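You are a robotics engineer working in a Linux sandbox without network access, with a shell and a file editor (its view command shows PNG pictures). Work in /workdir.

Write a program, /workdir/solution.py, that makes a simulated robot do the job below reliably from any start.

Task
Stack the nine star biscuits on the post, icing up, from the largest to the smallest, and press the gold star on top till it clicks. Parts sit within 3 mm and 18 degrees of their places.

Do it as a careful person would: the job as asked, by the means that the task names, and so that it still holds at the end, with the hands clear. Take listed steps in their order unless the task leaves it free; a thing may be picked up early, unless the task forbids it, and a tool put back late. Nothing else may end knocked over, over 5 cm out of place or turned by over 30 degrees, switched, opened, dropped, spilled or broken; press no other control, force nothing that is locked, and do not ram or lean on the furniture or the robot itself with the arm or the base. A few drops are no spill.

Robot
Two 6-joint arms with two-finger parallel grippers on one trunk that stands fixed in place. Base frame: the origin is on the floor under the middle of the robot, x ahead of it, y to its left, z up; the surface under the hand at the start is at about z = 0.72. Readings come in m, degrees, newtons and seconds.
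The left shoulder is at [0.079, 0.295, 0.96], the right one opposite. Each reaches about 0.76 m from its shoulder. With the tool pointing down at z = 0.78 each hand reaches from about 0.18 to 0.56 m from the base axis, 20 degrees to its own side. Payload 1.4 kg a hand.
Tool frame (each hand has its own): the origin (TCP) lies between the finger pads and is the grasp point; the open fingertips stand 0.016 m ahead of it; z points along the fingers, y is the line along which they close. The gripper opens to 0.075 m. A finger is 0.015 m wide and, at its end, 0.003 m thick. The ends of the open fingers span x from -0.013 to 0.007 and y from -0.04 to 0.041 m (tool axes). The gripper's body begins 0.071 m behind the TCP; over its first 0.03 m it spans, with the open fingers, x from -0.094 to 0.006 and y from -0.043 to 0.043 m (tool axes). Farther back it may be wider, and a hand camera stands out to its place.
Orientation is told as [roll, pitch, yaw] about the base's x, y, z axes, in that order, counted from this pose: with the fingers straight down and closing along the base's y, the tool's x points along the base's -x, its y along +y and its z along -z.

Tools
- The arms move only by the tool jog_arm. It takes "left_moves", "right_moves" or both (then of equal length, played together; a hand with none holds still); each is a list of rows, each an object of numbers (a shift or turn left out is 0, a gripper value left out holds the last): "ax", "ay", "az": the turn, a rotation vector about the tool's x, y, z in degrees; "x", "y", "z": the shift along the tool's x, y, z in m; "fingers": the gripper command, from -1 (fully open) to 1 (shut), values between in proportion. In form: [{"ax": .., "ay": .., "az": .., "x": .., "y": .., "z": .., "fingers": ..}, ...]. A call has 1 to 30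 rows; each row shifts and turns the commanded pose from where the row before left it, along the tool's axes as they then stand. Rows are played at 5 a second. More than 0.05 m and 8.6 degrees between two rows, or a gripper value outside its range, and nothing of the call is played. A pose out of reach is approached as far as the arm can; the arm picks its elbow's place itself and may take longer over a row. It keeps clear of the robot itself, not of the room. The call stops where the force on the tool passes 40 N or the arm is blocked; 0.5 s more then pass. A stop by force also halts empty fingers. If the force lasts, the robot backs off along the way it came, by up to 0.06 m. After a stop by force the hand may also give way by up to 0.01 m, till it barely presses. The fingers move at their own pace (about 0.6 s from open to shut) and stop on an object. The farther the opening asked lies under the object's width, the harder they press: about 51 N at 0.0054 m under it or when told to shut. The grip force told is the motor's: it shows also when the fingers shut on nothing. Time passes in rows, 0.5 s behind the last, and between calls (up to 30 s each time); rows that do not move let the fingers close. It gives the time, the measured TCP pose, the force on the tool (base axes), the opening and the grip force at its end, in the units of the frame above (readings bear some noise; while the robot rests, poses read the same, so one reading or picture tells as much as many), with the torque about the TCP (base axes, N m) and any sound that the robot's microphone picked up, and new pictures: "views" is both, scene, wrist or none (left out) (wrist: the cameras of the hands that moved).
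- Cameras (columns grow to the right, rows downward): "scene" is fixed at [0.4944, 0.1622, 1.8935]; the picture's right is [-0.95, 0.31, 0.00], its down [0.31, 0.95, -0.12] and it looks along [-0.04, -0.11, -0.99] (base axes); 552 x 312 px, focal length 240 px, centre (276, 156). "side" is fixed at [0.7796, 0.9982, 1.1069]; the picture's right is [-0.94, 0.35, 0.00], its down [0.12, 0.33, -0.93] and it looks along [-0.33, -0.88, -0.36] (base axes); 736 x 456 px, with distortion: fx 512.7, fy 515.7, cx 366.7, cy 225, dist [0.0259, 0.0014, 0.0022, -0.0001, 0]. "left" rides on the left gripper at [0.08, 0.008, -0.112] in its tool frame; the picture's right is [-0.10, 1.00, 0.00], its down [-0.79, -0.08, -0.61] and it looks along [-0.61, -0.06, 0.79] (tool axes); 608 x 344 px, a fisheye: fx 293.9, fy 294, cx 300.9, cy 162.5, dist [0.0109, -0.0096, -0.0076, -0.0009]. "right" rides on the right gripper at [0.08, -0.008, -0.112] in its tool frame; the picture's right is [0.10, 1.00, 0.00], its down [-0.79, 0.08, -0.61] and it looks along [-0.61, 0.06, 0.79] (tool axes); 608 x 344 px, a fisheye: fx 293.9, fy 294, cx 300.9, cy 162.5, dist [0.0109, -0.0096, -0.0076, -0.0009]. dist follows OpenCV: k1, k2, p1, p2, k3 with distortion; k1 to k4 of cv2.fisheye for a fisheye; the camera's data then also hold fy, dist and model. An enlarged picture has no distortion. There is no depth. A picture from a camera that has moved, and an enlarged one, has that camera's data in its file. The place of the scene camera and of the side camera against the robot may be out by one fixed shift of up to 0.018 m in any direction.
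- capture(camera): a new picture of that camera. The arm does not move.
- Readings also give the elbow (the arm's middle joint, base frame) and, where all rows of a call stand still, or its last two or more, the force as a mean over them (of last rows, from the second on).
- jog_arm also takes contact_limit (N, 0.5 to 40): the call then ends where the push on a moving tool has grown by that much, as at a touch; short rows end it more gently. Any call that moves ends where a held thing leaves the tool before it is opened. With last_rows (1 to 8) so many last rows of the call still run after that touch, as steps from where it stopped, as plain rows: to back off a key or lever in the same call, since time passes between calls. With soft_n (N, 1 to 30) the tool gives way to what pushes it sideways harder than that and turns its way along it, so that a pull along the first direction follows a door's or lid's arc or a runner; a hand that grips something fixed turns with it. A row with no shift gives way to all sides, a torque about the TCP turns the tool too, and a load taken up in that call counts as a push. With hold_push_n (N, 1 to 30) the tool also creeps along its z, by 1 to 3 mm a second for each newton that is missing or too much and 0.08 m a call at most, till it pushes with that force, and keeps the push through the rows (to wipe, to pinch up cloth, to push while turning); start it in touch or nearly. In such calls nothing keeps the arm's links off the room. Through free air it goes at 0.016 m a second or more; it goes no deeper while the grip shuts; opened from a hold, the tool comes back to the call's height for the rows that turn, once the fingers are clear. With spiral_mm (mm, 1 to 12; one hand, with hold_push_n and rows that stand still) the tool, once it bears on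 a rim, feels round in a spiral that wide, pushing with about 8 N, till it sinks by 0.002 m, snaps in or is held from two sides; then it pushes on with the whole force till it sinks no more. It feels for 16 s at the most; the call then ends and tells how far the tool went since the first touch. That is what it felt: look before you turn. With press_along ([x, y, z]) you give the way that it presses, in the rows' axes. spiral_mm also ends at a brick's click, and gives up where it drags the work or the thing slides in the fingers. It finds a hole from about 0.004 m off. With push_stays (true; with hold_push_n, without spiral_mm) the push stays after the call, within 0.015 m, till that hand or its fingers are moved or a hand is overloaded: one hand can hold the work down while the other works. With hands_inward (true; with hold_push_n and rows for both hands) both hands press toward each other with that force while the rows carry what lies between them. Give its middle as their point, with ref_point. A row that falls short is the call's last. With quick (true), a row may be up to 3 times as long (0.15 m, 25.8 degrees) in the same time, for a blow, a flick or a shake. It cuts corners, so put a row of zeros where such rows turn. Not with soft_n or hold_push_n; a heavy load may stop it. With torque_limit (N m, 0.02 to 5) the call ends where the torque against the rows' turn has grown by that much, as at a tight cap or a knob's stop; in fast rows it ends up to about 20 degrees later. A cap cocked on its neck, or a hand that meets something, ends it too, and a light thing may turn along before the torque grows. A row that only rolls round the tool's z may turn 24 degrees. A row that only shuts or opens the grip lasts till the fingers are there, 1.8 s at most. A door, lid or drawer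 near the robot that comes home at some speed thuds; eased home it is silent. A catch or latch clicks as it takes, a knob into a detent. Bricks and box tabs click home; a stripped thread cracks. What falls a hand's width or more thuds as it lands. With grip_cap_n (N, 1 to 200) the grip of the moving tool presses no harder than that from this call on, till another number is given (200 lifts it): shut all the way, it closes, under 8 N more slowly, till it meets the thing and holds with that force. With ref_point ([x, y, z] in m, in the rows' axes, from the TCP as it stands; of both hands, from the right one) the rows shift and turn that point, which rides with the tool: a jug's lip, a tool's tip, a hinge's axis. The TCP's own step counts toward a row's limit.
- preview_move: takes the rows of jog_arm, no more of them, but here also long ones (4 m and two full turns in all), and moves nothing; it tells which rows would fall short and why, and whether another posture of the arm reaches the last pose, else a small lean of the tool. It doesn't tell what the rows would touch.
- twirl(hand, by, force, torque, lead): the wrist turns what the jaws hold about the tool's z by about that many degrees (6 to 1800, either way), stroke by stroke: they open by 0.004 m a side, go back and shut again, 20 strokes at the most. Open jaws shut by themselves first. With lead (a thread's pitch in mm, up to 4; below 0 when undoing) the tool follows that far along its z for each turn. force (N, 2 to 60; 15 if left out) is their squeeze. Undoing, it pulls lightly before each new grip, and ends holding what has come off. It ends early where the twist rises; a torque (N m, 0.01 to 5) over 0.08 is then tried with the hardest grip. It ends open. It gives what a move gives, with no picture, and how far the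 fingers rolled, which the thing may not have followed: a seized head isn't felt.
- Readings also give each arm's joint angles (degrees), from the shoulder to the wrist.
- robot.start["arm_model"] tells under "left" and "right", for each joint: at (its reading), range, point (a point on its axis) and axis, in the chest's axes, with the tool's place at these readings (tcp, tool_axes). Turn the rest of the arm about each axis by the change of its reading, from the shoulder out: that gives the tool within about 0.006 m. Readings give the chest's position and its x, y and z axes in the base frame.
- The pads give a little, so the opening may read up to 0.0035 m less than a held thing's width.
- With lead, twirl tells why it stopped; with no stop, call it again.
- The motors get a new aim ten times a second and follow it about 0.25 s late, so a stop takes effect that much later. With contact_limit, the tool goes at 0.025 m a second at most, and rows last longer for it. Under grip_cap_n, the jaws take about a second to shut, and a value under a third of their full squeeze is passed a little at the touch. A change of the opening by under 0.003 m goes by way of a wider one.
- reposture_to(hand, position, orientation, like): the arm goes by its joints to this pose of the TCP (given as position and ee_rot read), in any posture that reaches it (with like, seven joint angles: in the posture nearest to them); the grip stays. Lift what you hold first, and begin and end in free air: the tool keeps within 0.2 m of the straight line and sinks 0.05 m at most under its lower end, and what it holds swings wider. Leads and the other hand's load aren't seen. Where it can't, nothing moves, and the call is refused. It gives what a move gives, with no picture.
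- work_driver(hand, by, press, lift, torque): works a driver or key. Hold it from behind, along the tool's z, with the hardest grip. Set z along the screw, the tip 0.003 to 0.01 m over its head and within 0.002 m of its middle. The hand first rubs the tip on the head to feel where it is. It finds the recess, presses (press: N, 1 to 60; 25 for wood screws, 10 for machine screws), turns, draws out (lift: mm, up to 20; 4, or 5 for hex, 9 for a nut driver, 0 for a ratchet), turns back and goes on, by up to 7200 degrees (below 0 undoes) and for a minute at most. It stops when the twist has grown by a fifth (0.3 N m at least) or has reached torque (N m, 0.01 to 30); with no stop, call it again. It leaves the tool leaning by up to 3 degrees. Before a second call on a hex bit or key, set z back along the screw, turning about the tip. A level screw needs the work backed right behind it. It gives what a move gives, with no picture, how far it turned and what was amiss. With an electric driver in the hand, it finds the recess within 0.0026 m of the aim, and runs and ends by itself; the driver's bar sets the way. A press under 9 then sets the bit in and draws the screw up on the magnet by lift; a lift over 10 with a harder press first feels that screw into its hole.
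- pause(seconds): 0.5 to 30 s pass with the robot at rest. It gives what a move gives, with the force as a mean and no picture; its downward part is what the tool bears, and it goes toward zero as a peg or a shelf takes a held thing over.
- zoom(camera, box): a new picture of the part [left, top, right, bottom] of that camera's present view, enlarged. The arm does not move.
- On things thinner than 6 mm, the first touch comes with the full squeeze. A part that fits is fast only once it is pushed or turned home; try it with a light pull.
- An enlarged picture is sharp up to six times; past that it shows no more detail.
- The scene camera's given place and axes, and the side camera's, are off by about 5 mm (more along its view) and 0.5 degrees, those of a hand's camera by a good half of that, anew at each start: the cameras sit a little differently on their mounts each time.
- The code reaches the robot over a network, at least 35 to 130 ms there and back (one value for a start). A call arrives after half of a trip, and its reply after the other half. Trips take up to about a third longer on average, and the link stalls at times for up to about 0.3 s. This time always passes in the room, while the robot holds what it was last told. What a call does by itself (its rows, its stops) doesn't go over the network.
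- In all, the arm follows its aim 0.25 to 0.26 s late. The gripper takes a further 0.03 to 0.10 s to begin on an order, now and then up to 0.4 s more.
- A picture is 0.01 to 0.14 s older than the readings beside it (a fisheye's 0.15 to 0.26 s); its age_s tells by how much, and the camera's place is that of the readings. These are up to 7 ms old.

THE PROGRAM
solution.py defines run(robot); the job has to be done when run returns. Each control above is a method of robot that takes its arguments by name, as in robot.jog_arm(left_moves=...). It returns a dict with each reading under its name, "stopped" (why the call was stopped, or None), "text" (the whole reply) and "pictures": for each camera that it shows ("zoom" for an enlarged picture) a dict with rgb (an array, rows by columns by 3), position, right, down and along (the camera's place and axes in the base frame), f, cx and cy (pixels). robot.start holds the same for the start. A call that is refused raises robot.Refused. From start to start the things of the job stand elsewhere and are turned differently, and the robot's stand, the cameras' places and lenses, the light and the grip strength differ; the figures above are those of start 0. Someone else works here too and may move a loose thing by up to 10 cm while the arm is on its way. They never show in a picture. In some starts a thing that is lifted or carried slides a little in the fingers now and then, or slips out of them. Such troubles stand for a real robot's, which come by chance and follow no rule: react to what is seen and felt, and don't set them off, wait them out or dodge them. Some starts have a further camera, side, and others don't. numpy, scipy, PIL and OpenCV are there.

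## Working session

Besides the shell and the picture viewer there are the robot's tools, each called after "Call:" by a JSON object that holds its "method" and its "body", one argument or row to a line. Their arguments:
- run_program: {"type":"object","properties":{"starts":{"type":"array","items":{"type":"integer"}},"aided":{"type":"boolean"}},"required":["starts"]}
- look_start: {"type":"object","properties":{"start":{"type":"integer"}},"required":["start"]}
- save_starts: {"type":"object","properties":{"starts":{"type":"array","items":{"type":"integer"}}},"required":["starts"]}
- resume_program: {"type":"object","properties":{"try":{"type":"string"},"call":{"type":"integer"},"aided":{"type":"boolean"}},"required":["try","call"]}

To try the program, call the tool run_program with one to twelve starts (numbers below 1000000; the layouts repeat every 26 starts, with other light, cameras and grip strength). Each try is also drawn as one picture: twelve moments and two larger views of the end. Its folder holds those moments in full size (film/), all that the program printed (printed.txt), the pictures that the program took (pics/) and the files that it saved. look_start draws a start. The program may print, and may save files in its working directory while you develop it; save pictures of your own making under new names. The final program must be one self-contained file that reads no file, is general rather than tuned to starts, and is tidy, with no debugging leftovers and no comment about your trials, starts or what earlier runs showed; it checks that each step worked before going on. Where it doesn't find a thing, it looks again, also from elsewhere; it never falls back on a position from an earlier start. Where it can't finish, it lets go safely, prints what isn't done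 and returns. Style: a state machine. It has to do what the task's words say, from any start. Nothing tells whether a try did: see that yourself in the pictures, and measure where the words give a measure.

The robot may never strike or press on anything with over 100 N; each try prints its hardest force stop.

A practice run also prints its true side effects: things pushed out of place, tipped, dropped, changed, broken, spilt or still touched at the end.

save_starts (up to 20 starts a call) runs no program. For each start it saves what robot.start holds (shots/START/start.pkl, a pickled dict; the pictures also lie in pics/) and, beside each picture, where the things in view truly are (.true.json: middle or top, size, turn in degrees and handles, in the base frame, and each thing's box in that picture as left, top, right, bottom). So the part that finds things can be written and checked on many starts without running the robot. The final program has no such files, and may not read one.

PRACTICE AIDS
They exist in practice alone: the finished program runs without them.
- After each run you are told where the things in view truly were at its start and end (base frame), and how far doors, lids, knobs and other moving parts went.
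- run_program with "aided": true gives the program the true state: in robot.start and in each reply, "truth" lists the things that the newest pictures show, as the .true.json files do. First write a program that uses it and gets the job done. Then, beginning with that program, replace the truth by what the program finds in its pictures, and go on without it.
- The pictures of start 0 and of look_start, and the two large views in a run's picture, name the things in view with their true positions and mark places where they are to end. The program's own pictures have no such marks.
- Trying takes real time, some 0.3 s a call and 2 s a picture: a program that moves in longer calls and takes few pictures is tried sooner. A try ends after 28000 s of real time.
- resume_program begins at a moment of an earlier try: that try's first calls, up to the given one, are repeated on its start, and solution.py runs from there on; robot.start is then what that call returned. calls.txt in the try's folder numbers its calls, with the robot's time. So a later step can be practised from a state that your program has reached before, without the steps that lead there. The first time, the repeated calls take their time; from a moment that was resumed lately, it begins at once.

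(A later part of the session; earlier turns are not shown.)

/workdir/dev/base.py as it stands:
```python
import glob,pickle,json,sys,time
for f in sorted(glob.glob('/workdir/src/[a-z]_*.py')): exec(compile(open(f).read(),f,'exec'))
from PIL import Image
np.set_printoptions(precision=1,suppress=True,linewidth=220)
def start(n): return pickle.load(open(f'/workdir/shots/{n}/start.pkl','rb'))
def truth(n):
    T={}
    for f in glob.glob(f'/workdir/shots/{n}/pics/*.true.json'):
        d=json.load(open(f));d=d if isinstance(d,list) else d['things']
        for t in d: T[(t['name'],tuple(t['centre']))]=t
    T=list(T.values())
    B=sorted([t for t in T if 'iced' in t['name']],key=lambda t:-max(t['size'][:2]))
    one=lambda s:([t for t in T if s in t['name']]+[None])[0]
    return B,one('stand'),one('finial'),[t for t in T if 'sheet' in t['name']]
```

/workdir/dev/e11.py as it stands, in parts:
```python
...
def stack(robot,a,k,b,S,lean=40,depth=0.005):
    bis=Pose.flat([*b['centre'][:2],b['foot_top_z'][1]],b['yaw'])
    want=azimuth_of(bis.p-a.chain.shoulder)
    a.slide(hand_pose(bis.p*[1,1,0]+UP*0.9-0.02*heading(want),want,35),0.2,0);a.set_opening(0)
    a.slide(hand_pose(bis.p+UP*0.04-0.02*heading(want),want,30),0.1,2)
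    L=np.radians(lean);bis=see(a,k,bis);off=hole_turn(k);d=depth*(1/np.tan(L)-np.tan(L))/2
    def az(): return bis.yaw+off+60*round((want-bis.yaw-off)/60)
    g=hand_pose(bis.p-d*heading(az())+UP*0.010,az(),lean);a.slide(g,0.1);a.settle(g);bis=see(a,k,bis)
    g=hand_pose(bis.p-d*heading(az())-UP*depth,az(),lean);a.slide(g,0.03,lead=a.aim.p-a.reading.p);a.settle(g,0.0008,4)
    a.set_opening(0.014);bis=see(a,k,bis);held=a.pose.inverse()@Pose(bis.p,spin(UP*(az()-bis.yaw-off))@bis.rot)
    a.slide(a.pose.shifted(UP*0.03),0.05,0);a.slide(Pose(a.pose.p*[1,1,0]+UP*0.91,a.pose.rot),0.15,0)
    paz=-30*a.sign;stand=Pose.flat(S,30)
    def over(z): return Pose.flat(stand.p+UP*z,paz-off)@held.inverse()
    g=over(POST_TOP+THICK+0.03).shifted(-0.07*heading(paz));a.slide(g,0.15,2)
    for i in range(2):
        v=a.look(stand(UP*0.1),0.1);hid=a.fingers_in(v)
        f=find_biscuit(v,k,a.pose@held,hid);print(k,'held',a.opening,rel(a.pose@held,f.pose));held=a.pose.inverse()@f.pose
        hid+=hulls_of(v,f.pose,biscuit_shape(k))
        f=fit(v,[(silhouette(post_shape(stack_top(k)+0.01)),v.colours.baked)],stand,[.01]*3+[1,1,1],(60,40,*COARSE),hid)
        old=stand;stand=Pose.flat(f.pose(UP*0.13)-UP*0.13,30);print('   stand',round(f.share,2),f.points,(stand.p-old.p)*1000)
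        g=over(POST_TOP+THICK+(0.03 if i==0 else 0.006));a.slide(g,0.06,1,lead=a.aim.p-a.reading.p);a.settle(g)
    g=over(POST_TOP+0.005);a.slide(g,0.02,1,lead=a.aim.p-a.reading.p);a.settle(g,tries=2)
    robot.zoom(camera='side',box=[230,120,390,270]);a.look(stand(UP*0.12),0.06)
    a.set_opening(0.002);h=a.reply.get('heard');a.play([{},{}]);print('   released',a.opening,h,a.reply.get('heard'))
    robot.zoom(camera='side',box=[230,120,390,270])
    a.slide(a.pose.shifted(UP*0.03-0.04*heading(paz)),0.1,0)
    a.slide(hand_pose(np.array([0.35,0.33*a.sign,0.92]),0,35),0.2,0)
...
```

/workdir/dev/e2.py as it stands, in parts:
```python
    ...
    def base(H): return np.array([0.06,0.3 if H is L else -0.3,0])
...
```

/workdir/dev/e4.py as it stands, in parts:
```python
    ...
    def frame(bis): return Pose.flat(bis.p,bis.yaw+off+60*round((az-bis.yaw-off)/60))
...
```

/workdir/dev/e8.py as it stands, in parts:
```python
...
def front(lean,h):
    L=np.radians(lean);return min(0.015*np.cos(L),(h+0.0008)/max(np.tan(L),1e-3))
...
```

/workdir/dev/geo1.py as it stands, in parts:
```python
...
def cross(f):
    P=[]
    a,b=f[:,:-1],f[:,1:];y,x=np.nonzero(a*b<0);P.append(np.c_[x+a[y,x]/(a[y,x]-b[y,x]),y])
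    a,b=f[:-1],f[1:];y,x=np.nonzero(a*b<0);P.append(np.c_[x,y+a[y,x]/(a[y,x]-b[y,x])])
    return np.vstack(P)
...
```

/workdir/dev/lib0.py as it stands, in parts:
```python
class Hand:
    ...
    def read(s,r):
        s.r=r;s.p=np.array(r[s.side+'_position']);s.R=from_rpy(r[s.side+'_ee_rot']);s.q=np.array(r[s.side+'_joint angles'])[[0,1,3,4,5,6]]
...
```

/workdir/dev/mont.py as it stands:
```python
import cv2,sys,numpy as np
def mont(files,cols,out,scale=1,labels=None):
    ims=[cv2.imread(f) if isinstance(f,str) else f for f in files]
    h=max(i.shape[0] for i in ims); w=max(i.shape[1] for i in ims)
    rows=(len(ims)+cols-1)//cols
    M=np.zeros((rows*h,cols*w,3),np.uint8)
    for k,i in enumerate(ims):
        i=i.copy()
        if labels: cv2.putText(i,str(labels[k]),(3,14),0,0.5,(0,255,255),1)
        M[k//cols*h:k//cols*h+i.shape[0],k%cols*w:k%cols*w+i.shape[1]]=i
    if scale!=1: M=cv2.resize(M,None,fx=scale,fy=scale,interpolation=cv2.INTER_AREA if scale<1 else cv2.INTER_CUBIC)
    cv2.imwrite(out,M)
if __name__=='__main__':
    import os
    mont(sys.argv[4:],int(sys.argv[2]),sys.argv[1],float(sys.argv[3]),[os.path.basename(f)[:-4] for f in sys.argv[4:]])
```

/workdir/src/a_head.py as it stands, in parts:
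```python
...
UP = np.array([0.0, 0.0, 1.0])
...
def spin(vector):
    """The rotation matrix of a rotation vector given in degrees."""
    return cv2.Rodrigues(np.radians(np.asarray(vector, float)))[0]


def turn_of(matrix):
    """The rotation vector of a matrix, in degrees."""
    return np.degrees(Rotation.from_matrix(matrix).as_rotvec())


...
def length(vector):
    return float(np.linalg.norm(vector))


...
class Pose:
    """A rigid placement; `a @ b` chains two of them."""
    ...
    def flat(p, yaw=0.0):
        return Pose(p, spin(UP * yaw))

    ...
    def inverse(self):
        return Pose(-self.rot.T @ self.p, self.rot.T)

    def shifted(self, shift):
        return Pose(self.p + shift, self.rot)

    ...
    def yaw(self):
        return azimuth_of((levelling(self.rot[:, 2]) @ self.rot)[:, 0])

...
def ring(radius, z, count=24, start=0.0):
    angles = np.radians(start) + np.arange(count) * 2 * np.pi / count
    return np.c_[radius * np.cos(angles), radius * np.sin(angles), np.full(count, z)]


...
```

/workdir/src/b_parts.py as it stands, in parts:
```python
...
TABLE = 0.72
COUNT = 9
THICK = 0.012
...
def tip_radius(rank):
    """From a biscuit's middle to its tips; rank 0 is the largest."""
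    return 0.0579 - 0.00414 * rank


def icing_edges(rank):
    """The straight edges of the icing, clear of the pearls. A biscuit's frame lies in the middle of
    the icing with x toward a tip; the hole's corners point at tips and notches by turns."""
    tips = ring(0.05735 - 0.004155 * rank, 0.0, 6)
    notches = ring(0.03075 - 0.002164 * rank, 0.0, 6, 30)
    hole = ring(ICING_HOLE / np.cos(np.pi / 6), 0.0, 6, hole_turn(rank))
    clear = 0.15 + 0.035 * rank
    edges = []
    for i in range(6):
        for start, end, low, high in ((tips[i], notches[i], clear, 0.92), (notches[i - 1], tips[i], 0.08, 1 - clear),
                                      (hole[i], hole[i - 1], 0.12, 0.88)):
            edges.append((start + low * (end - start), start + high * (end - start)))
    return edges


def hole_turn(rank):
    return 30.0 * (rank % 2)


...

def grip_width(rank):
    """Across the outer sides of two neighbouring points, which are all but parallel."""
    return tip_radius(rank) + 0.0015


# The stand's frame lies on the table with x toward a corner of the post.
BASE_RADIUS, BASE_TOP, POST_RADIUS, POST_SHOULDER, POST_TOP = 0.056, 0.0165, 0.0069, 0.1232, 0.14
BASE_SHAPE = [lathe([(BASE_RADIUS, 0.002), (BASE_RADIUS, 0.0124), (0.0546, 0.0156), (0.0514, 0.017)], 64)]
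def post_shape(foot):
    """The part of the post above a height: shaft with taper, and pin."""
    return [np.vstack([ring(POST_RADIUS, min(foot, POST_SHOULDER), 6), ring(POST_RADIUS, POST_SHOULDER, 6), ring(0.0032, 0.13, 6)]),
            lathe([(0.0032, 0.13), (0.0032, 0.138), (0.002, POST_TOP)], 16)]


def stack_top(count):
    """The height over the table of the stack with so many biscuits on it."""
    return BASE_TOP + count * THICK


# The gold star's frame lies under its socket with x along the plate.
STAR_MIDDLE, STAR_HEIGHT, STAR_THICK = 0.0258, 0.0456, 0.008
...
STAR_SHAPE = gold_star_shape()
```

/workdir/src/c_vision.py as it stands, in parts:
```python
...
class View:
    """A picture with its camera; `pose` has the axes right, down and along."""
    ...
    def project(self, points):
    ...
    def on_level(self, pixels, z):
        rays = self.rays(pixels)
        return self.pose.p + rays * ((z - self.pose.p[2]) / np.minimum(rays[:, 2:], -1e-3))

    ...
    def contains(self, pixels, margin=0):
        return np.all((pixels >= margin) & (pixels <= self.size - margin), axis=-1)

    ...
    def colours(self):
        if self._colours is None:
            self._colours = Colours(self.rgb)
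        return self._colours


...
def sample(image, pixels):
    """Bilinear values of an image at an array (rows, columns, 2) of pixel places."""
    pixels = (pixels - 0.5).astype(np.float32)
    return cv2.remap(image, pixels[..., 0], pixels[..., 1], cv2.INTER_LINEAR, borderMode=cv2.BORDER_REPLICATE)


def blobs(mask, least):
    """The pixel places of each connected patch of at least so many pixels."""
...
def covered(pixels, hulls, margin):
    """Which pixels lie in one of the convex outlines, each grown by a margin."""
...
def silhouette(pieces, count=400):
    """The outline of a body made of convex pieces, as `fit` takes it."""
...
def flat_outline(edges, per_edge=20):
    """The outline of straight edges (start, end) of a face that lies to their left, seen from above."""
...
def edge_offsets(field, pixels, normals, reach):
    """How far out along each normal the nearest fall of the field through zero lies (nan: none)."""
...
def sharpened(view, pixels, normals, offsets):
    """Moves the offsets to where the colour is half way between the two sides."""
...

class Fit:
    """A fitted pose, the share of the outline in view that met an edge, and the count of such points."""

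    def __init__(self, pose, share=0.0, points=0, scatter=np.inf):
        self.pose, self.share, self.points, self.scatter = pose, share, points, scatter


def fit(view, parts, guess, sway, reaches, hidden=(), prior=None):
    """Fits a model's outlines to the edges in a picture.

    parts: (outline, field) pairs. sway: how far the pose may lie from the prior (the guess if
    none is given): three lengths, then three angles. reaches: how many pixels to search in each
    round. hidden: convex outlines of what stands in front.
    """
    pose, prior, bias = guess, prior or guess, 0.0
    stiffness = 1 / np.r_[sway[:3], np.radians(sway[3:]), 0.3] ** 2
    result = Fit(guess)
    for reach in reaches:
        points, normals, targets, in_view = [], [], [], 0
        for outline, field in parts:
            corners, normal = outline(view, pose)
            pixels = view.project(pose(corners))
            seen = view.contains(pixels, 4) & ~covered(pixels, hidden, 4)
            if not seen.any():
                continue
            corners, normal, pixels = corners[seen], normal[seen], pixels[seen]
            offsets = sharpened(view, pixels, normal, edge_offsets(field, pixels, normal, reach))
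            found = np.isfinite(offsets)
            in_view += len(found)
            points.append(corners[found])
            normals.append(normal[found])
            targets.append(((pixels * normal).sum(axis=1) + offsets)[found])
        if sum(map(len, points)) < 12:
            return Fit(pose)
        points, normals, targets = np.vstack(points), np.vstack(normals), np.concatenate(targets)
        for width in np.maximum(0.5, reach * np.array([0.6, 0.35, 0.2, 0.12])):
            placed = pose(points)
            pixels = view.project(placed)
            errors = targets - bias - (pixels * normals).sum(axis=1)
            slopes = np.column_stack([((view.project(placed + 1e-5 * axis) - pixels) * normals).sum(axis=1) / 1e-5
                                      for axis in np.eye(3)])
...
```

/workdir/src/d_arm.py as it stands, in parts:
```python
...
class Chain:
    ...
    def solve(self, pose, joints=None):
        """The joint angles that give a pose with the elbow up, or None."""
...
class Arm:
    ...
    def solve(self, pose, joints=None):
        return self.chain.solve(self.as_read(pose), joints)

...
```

View /workdir/dev/m.png

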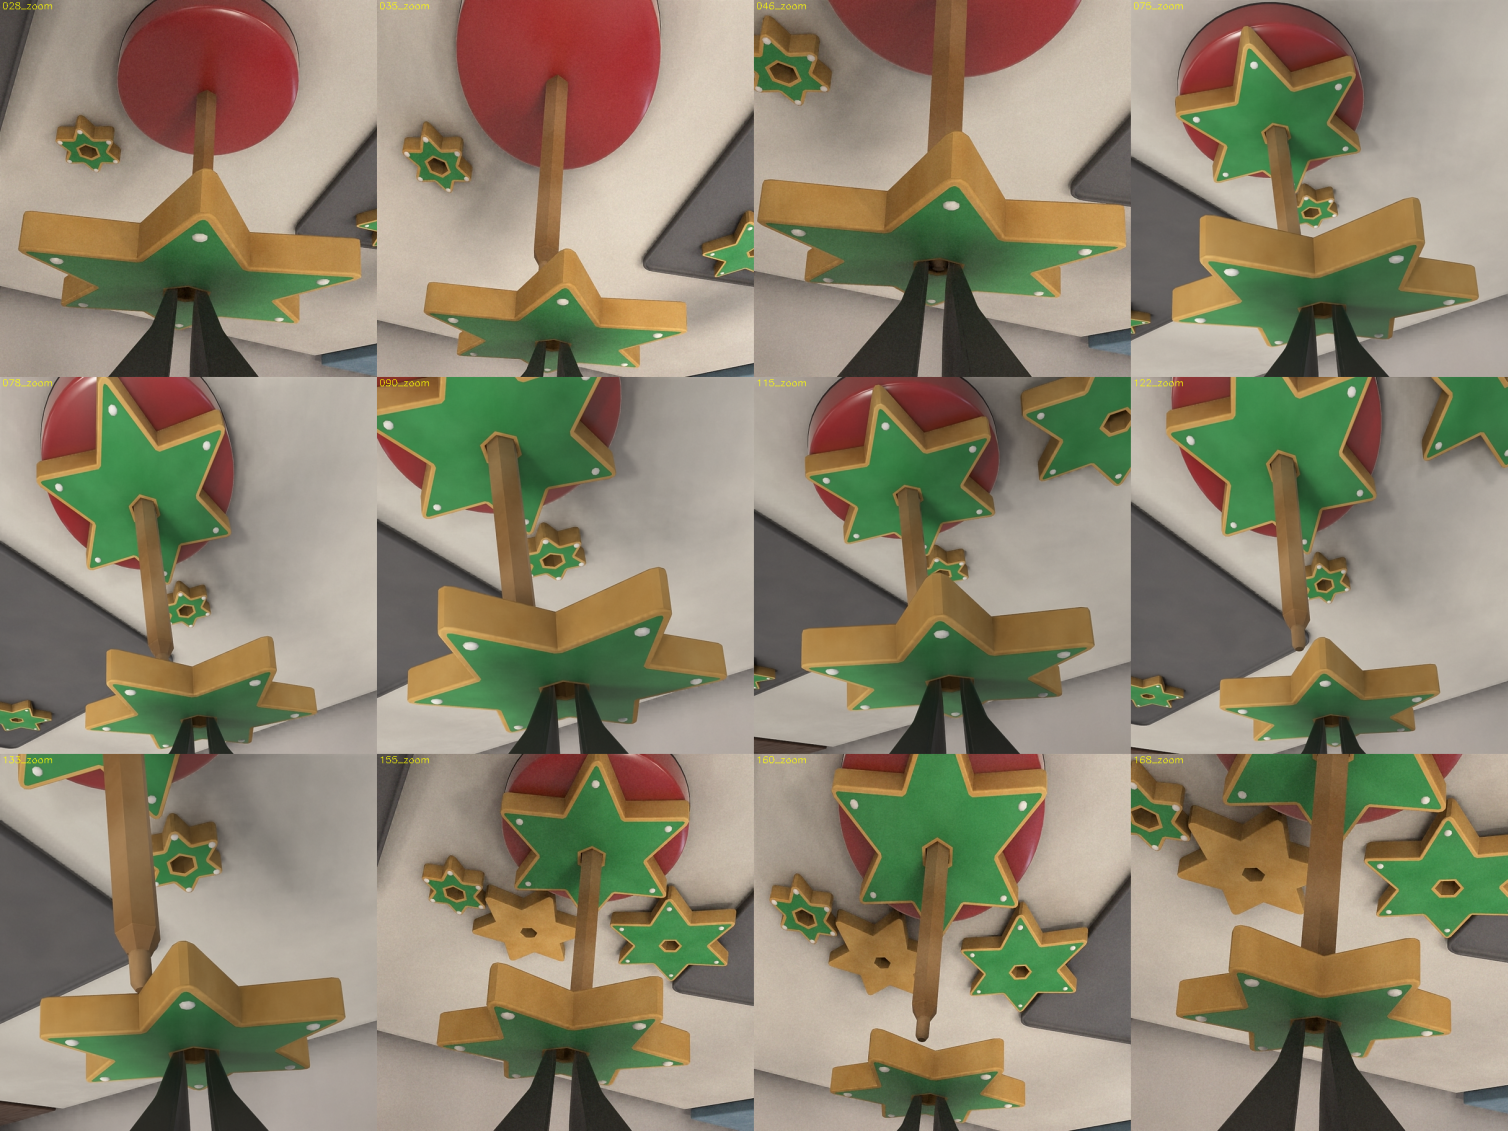

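```bash
cd /workdir; python3 - <<'E'
import sys;sys.path.insert(0,'dev')
from mont import mont
mont([f'shots/{n}/pics/000_scene.png' for n in range(26)],4,'dev/m.png',0.72,list(range(26)))
E
```

```text
(no output)
```

View /workdir/dev/m.png

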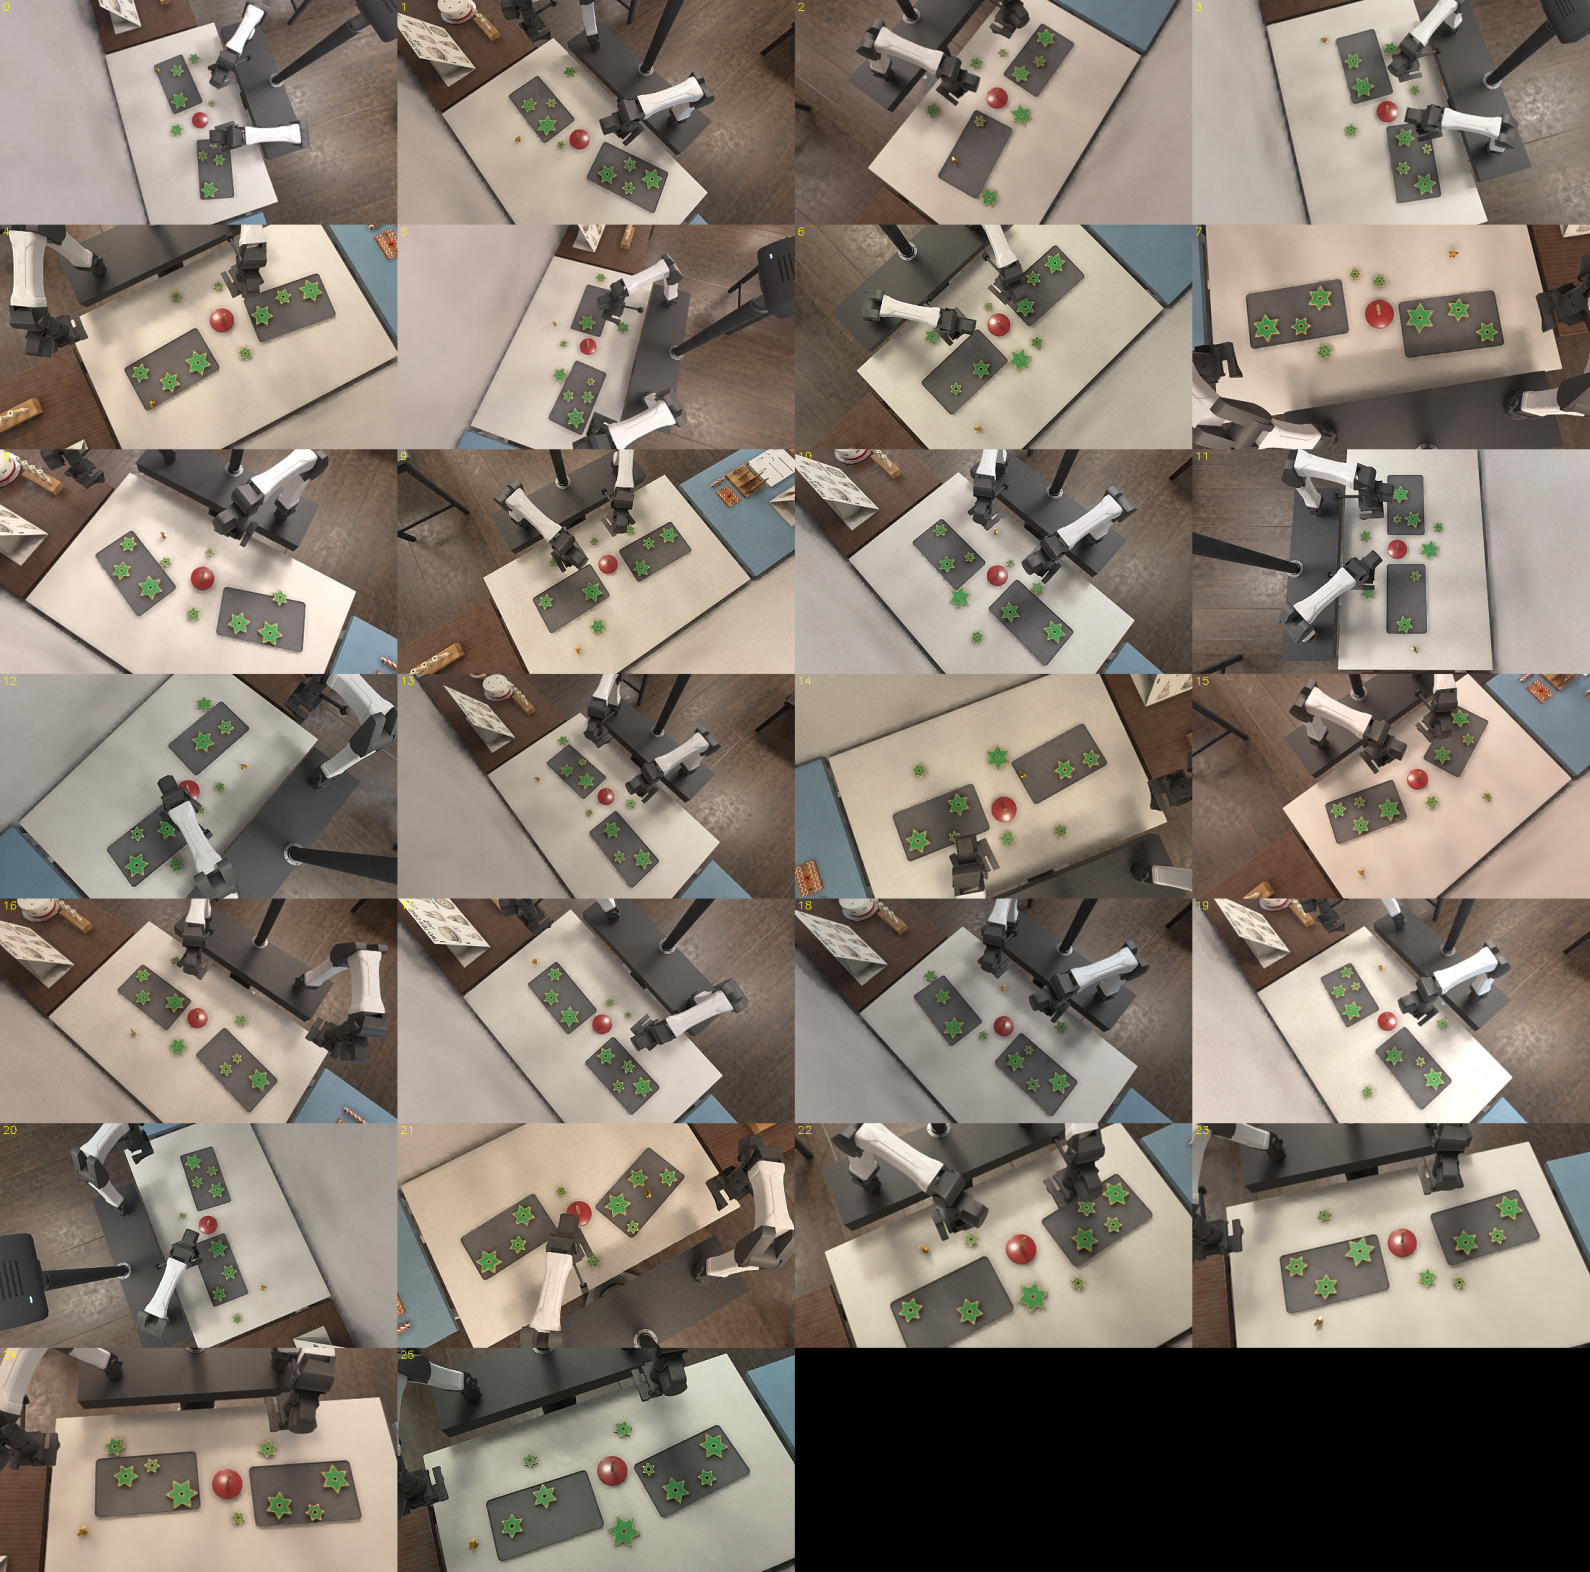

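```bash
cd /workdir; python3 - <<'E'
import re
p='src/b_parts.py';s=open(p).read()
s=s.replace('''def icing_edges(rank):
    """The straight edges of the icing, clear of the pearls. A biscuit's frame lies in the middle of
    the icing with x toward a tip; the hole's corners point at tips and notches by turns."""
    tips = ring(0.05735 - 0.004155 * rank, 0.0, 6)
    notches = ring(0.03075 - 0.002164 * rank, 0.0, 6, 30)
''','''def icing_star(rank):
    """The icing's corners. A biscuit's frame lies in the middle of the icing with x toward a tip."""
    tips, notches = ring(0.05735 - 0.004155 * rank, 0.0, 6), ring(0.03075 - 0.002164 * rank, 0.0, 6, 30)
    return np.stack([tips, notches], axis=1).reshape(-1, 3)


def icing_edges(rank):
    """The straight edges of the icing, clear of the pearls."""
    tips, notches = icing_star(rank)[::2], icing_star(rank)[1::2]
''')
s=s.replace('''def hole_turn(rank):
''','''def hole_turn(rank):
    """The hole's corners point at tips and at notches by turns."""
''')
s=s.replace('''def grip_width(rank):
    """Across the outer sides of two neighbouring points, which are all but parallel."""
    return tip_radius(rank) + 0.0015


''','')
s=s.replace('''# The gold star's frame''','''def seat(rank):
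    """A biscuit's place in the stand's frame."""
    return Pose.flat(UP * stack_top(rank + 1), -hole_turn(rank))


# The gold star's frame''')
open(p,'w').write(s)

p='src/c_vision.py';s=open(p).read()
a=s.index('class Fit:')
s=s[:a]+'''class Fit:
    """A fitted pose; for each part, the count of outline points that met an edge and their share of those in view."""

    def __init__(self, pose, points=(0,), shares=(0.0,)):
        self.pose, self.points, self.shares = pose, points, shares

    def holds(self, share, points):
        return self.shares[0] >= share and self.points[0] >= points


def fit(view, parts, guess, sway, reaches, hidden=(), prior=None):
    """Fits a model's outlines to the edges in a picture.

    parts: (outline, field, slack); an outline may show wider or narrower by about slack pixels.
    sway: how far the pose may lie from the prior (the guess if none is given): three lengths,
    then three angles. reaches: how many pixels to search in each round. hidden: convex outlines
    of what stands in front.
    """
    pose, prior, widening = guess, prior or guess, np.zeros(len(parts))
    stiffness = 1 / np.r_[sway[:3], np.radians(sway[3:]), [slack for *_, slack in parts]] ** 2
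    for reach in reaches:
        points, normals, targets, owners = [], [], [], []
        for index, (outline, field, _) in enumerate(parts):
            corners, normal = outline(view, pose)
            pixels = view.project(pose(corners)) + widening[index] * normal
            seen = view.contains(pixels, 4) & ~covered(pixels, hidden, 4)
            if seen.any():
                corners, normal, pixels = corners[seen], normal[seen], pixels[seen]
                offsets = sharpened(view, pixels, normal, edge_offsets(field, pixels, normal, reach))
                points.append(corners)
                normals.append(normal)
                targets.append((pixels * normal).sum(axis=1) + offsets)
                owners.append(np.eye(len(parts))[np.full(len(corners), index)])
        if sum(np.isfinite(target).sum() for target in targets) < 12:
            return Fit(pose)
        in_view = np.vstack(owners).sum(axis=0)
        found = np.isfinite(np.concatenate(targets))
        points, normals, targets, owners = (np.concatenate(rows)[found] for rows in (points, normals, targets, owners))
        for width in np.maximum(0.5, reach * np.array([0.6, 0.35, 0.2, 0.12])):
            placed = pose(points)
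            pixels = view.project(placed)
            errors = targets - owners @ widening - (pixels * normals).sum(axis=1)
            slopes = np.column_stack([((view.project(placed + 1e-5 * axis) - pixels) * normals).sum(axis=1) / 1e-5
                                      for axis in np.eye(3)])
            slopes = np.c_[slopes, np.cross(placed - pose.p, slopes), owners]
            weights = 1 / (1 + (errors / width) ** 2) ** 2 / max(width, 1.0) ** 2
            strayed = np.r_[pose.p - prior.p, np.radians(turn_of(pose.rot @ prior.rot.T)), widening]
            step = np.linalg.solve(slopes.T @ (slopes * weights[:, None]) + np.diag(stiffness),
                                   slopes.T @ (errors * weights) - stiffness * strayed)
            pose, widening = Pose(pose.p + step[:3], spin(np.degrees(step[3:6])) @ pose.rot), widening + step[6:]
    met = owners[np.abs(errors) < 1.2].sum(axis=0)
    return Fit(pose, met, met / np.maximum(in_view, 1))


def scan(view, field, polygon, guess, reach, turns, hidden=()):
    """Slides and turns a level polygon about a guess; gives the pose where it covers the field best."""
    pitch = 0.001
    half = int(np.linalg.norm(polygon, axis=1).max() / pitch) + 5
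    span = int(reach / pitch)
    x, y = np.meshgrid(*[np.arange(-half - span, half + span + 1) * pitch] * 2)
    pixels = view.project(guess.p + np.c_[x.ravel(), y.ravel(), np.zeros(x.size)])
    known = (view.contains(pixels) & ~covered(pixels, hidden, 0)).reshape(x.shape)
    level = (np.sign(sample(field, pixels.reshape(*x.shape, 2))) * known).astype(np.float32)
    trials = []
    for turn in turns:
        inside = np.zeros((2 * half + 1,) * 2, np.float32)
        corners = Pose.flat((0, 0, 0), guess.yaw + turn)(polygon)[:, :2] / pitch + half
        cv2.fillPoly(inside, [np.round(corners * 16).astype(np.int32)], 1.0, shift=4)
        pattern = 2 * inside - cv2.dilate(inside, cv2.getStructuringElement(cv2.MORPH_ELLIPSE, (9, 9)))
        _, score, _, place = cv2.minMaxLoc(cv2.matchTemplate(level, pattern, cv2.TM_CCORR))
        trials.append((score, turn, place))
    _, turn, place = max(trials)
    return Pose.flat(guess.p + np.r_[np.array(place) - span, 0] * pitch, guess.yaw + turn)
'''
open(p,'w').write(s)
E
cat > src/e_see.py <<'E'


# ---------------------------------------------------------------- finding the parts

COARSE, FINE = (24, 16, 10, 6, 4, 3), (10, 6, 4, 3)
LOOSE = (0.02, 0.02, 0.02, 6, 6, 10)
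SIXTHS = range(-30, 30, 6)
WORK_AREA = np.array([(0.15, -0.67), (0.88, 0.67)])


def icing_part(view, rank, place=Pose()):
    return flat_outline([(place(start), place(end)) for start, end in icing_edges(rank)]), view.colours.green, 0.3


def best_of(fits):
    return max(fits, key=lambda result: result.shares[0] * min(result.points[0], 150))


def find_biscuit(view, rank, guess, reach, hidden):
    """The pose of the biscuit of a rank, icing up, within a reach of a guess; None if it isn't there."""
    parts = [icing_part(view, rank)]
    found = fit(view, parts, guess, LOOSE, COARSE, hidden)
    if not found.holds(0.88, 150) and reach:
        for rise in (0.0, -0.012, 0.012):
            start = scan(view, view.colours.green, icing_star(rank), guess.shifted(UP * rise), reach, SIXTHS, hidden)
            found = best_of([found, fit(view, parts, start, LOOSE, COARSE, hidden)])
    near = length(found.pose.p - guess.p) < 1.5 * reach + 0.015
    return found.pose if near and found.holds(0.7, 100) else None


def find_stand(view, count, guess, reach, hidden):
    """The stand's pose from the post and the top of so many biscuits, whose hole gives the yaw."""
    top = Pose(UP * stack_top(count)) if count == 0 else seat(count - 1)
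    post = (silhouette(post_shape(top.p[2]), 200), view.colours.baked, 2.0)
    if count == 0:
        main, polygon, turns = (silhouette(BASE_SHAPE), view.colours.red, 0.3), ring(BASE_RADIUS, 0.0, 48), [0]
    else:
        main, polygon, turns = icing_part(view, count - 1, top), icing_star(count - 1), SIXTHS

    def fit_from(start):
        sway = (*LOOSE[:5], 10 if count else 0.01)
        rough = fit(view, [main], start, sway, COARSE, hidden)
        return fit(view, [main, post], rough.pose, sway, (16, *FINE), hidden, start)

    found = fit_from(guess)
    if not found.holds(0.8, 150):
        for rise in (0.0, -0.012, 0.012):
            start = scan(view, main[1], polygon, (guess @ top).shifted(UP * rise), reach, turns, hidden)
            found = best_of([found, fit_from(start @ top.inverse())])
    return found.pose if found.holds(0.6, 100) and found.shares[1] > 0.4 else None


def find_post(view, count, guess, hidden):
    """Corrects a good guess of the stand from the post alone, which tells little of its distance."""
    post = (silhouette(post_shape(stack_top(count)), 200), view.colours.baked, 4.0)
    found = fit(view, [post], guess, (0.002, 0.002, 0.002, 0.1, 0.1, 0.1), (30, *COARSE), hidden)
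    return found.pose if found.holds(0.5, 40) else None


def post_yaw(view, stand, hidden):
    """The bare post's yaw, from its six-sided foot on the base."""
    foot = [np.vstack([ring(POST_RADIUS, BASE_TOP + z, 6) for z in (0.0, POST_SHOULDER - BASE_TOP)])]
    parts = [(silhouette(foot, 1500), view.colours.baked, 0.3)]
    fits = [fit(view, parts, stand @ Pose.flat((0, 0, 0), turn), (0.001, 0.001, 0.001, 0.2, 0.2, 15), COARSE, hidden)
            for turn in range(0, 60, 15)]
    found = max(fits, key=lambda result: result.points[0])
    return found.pose.yaw if found.holds(0.5, 40) else None


def find_star(view, guess, hidden, turns=(0,), sway=(0.02, 0.02, 0.02, 3, 3, 20)):
    """The gold star's pose near a guess, turned by about one of the given angles."""
    parts = [(silhouette(STAR_SHAPE), view.colours.gold, 0.4)]
    found = best_of(fit(view, parts, Pose(guess.p, spin(UP * turn) @ guess.rot), sway, (36, *COARSE), hidden) for turn in turns)
    return found.pose if found.holds(0.55, 60) else None


class Patch:
    """A patch of a picture taken as lying level at a height: its middle, its area and how much of a
    six-pointed star it is."""

    def __init__(self, view, pixels, z):
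        points = view.on_level(pixels, z)
        depths = (points - view.pose.p) @ view.pose.rot[:, 2]
        areas = depths ** 3 / (view.f ** 2 * abs(view.pose.p[2] - z))
        self.middle, self.area = np.average(points, axis=0, weights=areas), areas.sum()
        around = (points - self.middle)[:, :2] @ [1, 1j]
        sixfold = np.sum(areas * around ** 6 / (np.abs(around) ** 3 + 1e-12)) / np.sum(areas * np.abs(around) ** 3 + 1e-18)
        self.pose, self.starlike = Pose.flat(self.middle, np.degrees(np.angle(sixfold)) / 6), abs(sixfold)

    @property
    def rank(self):
        """The rank, as a fraction, of the biscuit whose icing is this large."""
        return (0.05735 - np.sqrt((self.area + 0.00035) / 1.61)) / 0.004155


def patches_in(view):
    """What a picture shows on the table: the stand's base, biscuits' icing, and gold or baked things without icing."""
    columns, rows = np.meshgrid(*(np.arange(size) + 0.5 for size in view.size))
    places = view.on_level(np.c_[columns.ravel(), rows.ravel()], TABLE + THICK)[:, :2]
    inside = np.all((places > WORK_AREA[0]) & (places < WORK_AREA[1]), axis=1).reshape(rows.shape)
    green, red, gold = (inside & (field > 0) for field in (view.colours.green, view.colours.red, view.colours.gold))
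    red = ndimage.binary_opening(red & (view.colours.red_ratio > 0.5))
    bases = [Patch(view, pixels, TABLE + BASE_TOP) for pixels in blobs(red, 12)]
    icings = [Patch(view, pixels, TABLE + THICK + 0.002) for pixels in blobs(green, 25)]
    bare = []
    for pixels in blobs(ndimage.binary_closing(gold | green | red, iterations=2), 12):
        where = tuple(pixels.astype(int).T[::-1])
        if (green | red)[where].mean() < 0.15:
            bare.append(Patch(view, pixels, TABLE + THICK + 0.006))
    return bases, [patch for patch in icings if -1.5 < patch.rank < COUNT + 1], bare
E
cat > /tmp/t.py <<'E'
exec(open('/workdir/dev/base.py').read())
np.set_printoptions(precision=2,suppress=True,linewidth=220)
for n in range(26):
    st=start(n);B,S,F,sh=truth(n);v=View(st['pictures']['scene'])
    t0=time.time();b,i,g=patches_in(v)
    r=[]
    for k,t in enumerate(B):
        m=[p for p in i if length(p.middle[:2]-t['centre'][:2])<0.03]
        r.append(m[0].rank-k if m else np.nan)
    print(n,len(i),np.array(r),'red',[round(p.area*1e6) for p in b],'gold',[(round(p.area*1e6),round(length(p.middle[:2]-F['centre'][:2])*1000)) for p in g], [round(t['foot_top_z'][1],3) for t in B if round(t['foot_top_z'][1],3) not in(0.732,0.736)])
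E
python3 /tmp/t.py
```

```text
0 7 [0.61 0.47 0.81 0.6  0.72 0.56 1.17  nan  nan] red [5851] gold [(9231, 323), (906, 235), (671, 12)] []
1 8 [0.39 0.45 0.33 0.23 0.32 0.48 0.39 0.95  nan] red [6084] gold [(1221, 585), (9649, 451), (604, 14)] []
2 11 [0.78  nan 0.46 0.75 1.31 0.68 0.81  nan  nan] red [867, 5330] gold [(444, 13)] []
3 7 [0.64 0.73 0.81 0.74 0.78 0.69 0.81  nan  nan] red [6267] gold [(629, 2)] []
4 7 [0.59 0.59 0.47 0.6  0.56 0.41 0.55  nan  nan] red [6311] gold [(726, 459), (3024, 356), (160, 290), (140, 262), (138, 237), (719, 4), (832, 295), (3942, 233), (880, 292)] []
5 7 [0.46 0.51 0.49 0.82 0.69 0.42 0.37  nan  nan] red [6963] gold [(7685, 627), (4663, 601), (593, 631), (615, 686)] []
6 8 [ 0.34  0.2   0.17 -0.    0.61  0.16  0.08  0.25   nan] red [6704] gold [(285, 461), (892, 397), (585, 436), (585, 20), (1229, 321)] []
7 8 [0.44 0.62 0.52 0.4  0.43 0.48 0.37 0.44  nan] red [8193] gold [(17325, 380), (762, 12), (127, 465), (2347, 523)] []
8 7 [0.72 0.64 0.72 0.53 0.62 0.8  0.6   nan  nan] red [6484] gold [(6651, 505), (293, 16), (1387, 630), (1508, 669)] [0.737]
9 7 [ 0.26  0.02  0.12  0.35  0.19 -0.12  0.28   nan   nan] red [5794] gold [(557, 5)] []
10 8 [0.55 0.45 0.39 0.34 0.34 0.85 0.32 0.4   nan] red [5723] gold [(17198, 665), (485, 6)] []
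11 8 [0.35 0.14 0.15 0.06 1.04 0.68 0.33 0.48  nan] red [7105] gold [(392, 12), (214, 321)] []
12 8 [0.37 0.43 0.84 0.26 0.26 0.29 0.17 0.38  nan] red [3957] gold [(8195, 469), (1681, 465), (452, 389), (626, 10)] []
13 7 [0.17 0.49 0.28 0.05 0.59 0.73 0.67  nan  nan] red [4850, 282] gold [(14666, 308), (583, 12)] []
14 8 [0.75 0.75 0.71 0.73 0.7  0.84 0.59 1.08  nan] red [6436] gold [(22431, 580), (298, 603), (3136, 534), (6020, 606), (779, 8)] []
15 7 [0.65 0.25 0.36 0.45 0.46 0.55 0.71  nan  nan] red [6204] gold [(333, 300), (493, 11)] []
16 11 [0.57 0.55 0.68 0.55 0.55 1.14 0.54  nan  nan] red [5302, 346] gold [(372, 5)] []
17 7 [0.35 0.21 0.27 0.3  0.09 0.49 0.25  nan  nan] red [6529] gold [(258, 147), (894, 329), (657, 8), (1976, 384), (860, 328)] []
18 7 [0.62 0.35 0.39 0.55 0.58 0.94 0.58  nan  nan] red [5944] gold [(1118, 533), (1076, 604), (6863, 718), (718, 9)] []
19 7 [0.41 0.47 0.39 0.55 0.56 1.06 0.75  nan  nan] red [4861, 610] gold [(10415, 666), (705, 9)] []
20 8 [0.41 0.05 0.01 0.27 0.31 0.1  0.45 0.73  nan] red [7168] gold [(591, 12), (278, 304), (16213, 266), (236, 216), (671, 286), (5864, 295)] []
21 8 [0.47 0.47 0.46 0.46 0.36 0.33 0.56 0.35  nan] red [5765] gold [(848, 11)] []
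22 8 [0.94 0.84 0.85 0.82 0.72 0.74 0.74 1.11  nan] red [6083] gold [(579, 11), (270, 422), (784, 363), (1398, 438), (94, 390), (388, 410)] []
23 8 [1.18 0.68 0.75 0.81 0.82 0.71 0.62 1.33  nan] red [5517] gold [(116, 399), (321, 371), (323, 11), (132, 309), (83, 360), (82, 302), (140, 329)] []
24 8 [0.85 0.74 0.74 0.79 0.78 0.78 0.56 1.01  nan] red [6429] gold [(106, 284), (149, 254), (655, 9), (188, 180), (116, 160), (107, 239)] []
25 9 [0.41 0.36 0.27 0.59 0.35 0.52 0.22 0.63 0.22] red [5921] gold [(1318, 215), (773, 8)] []
```

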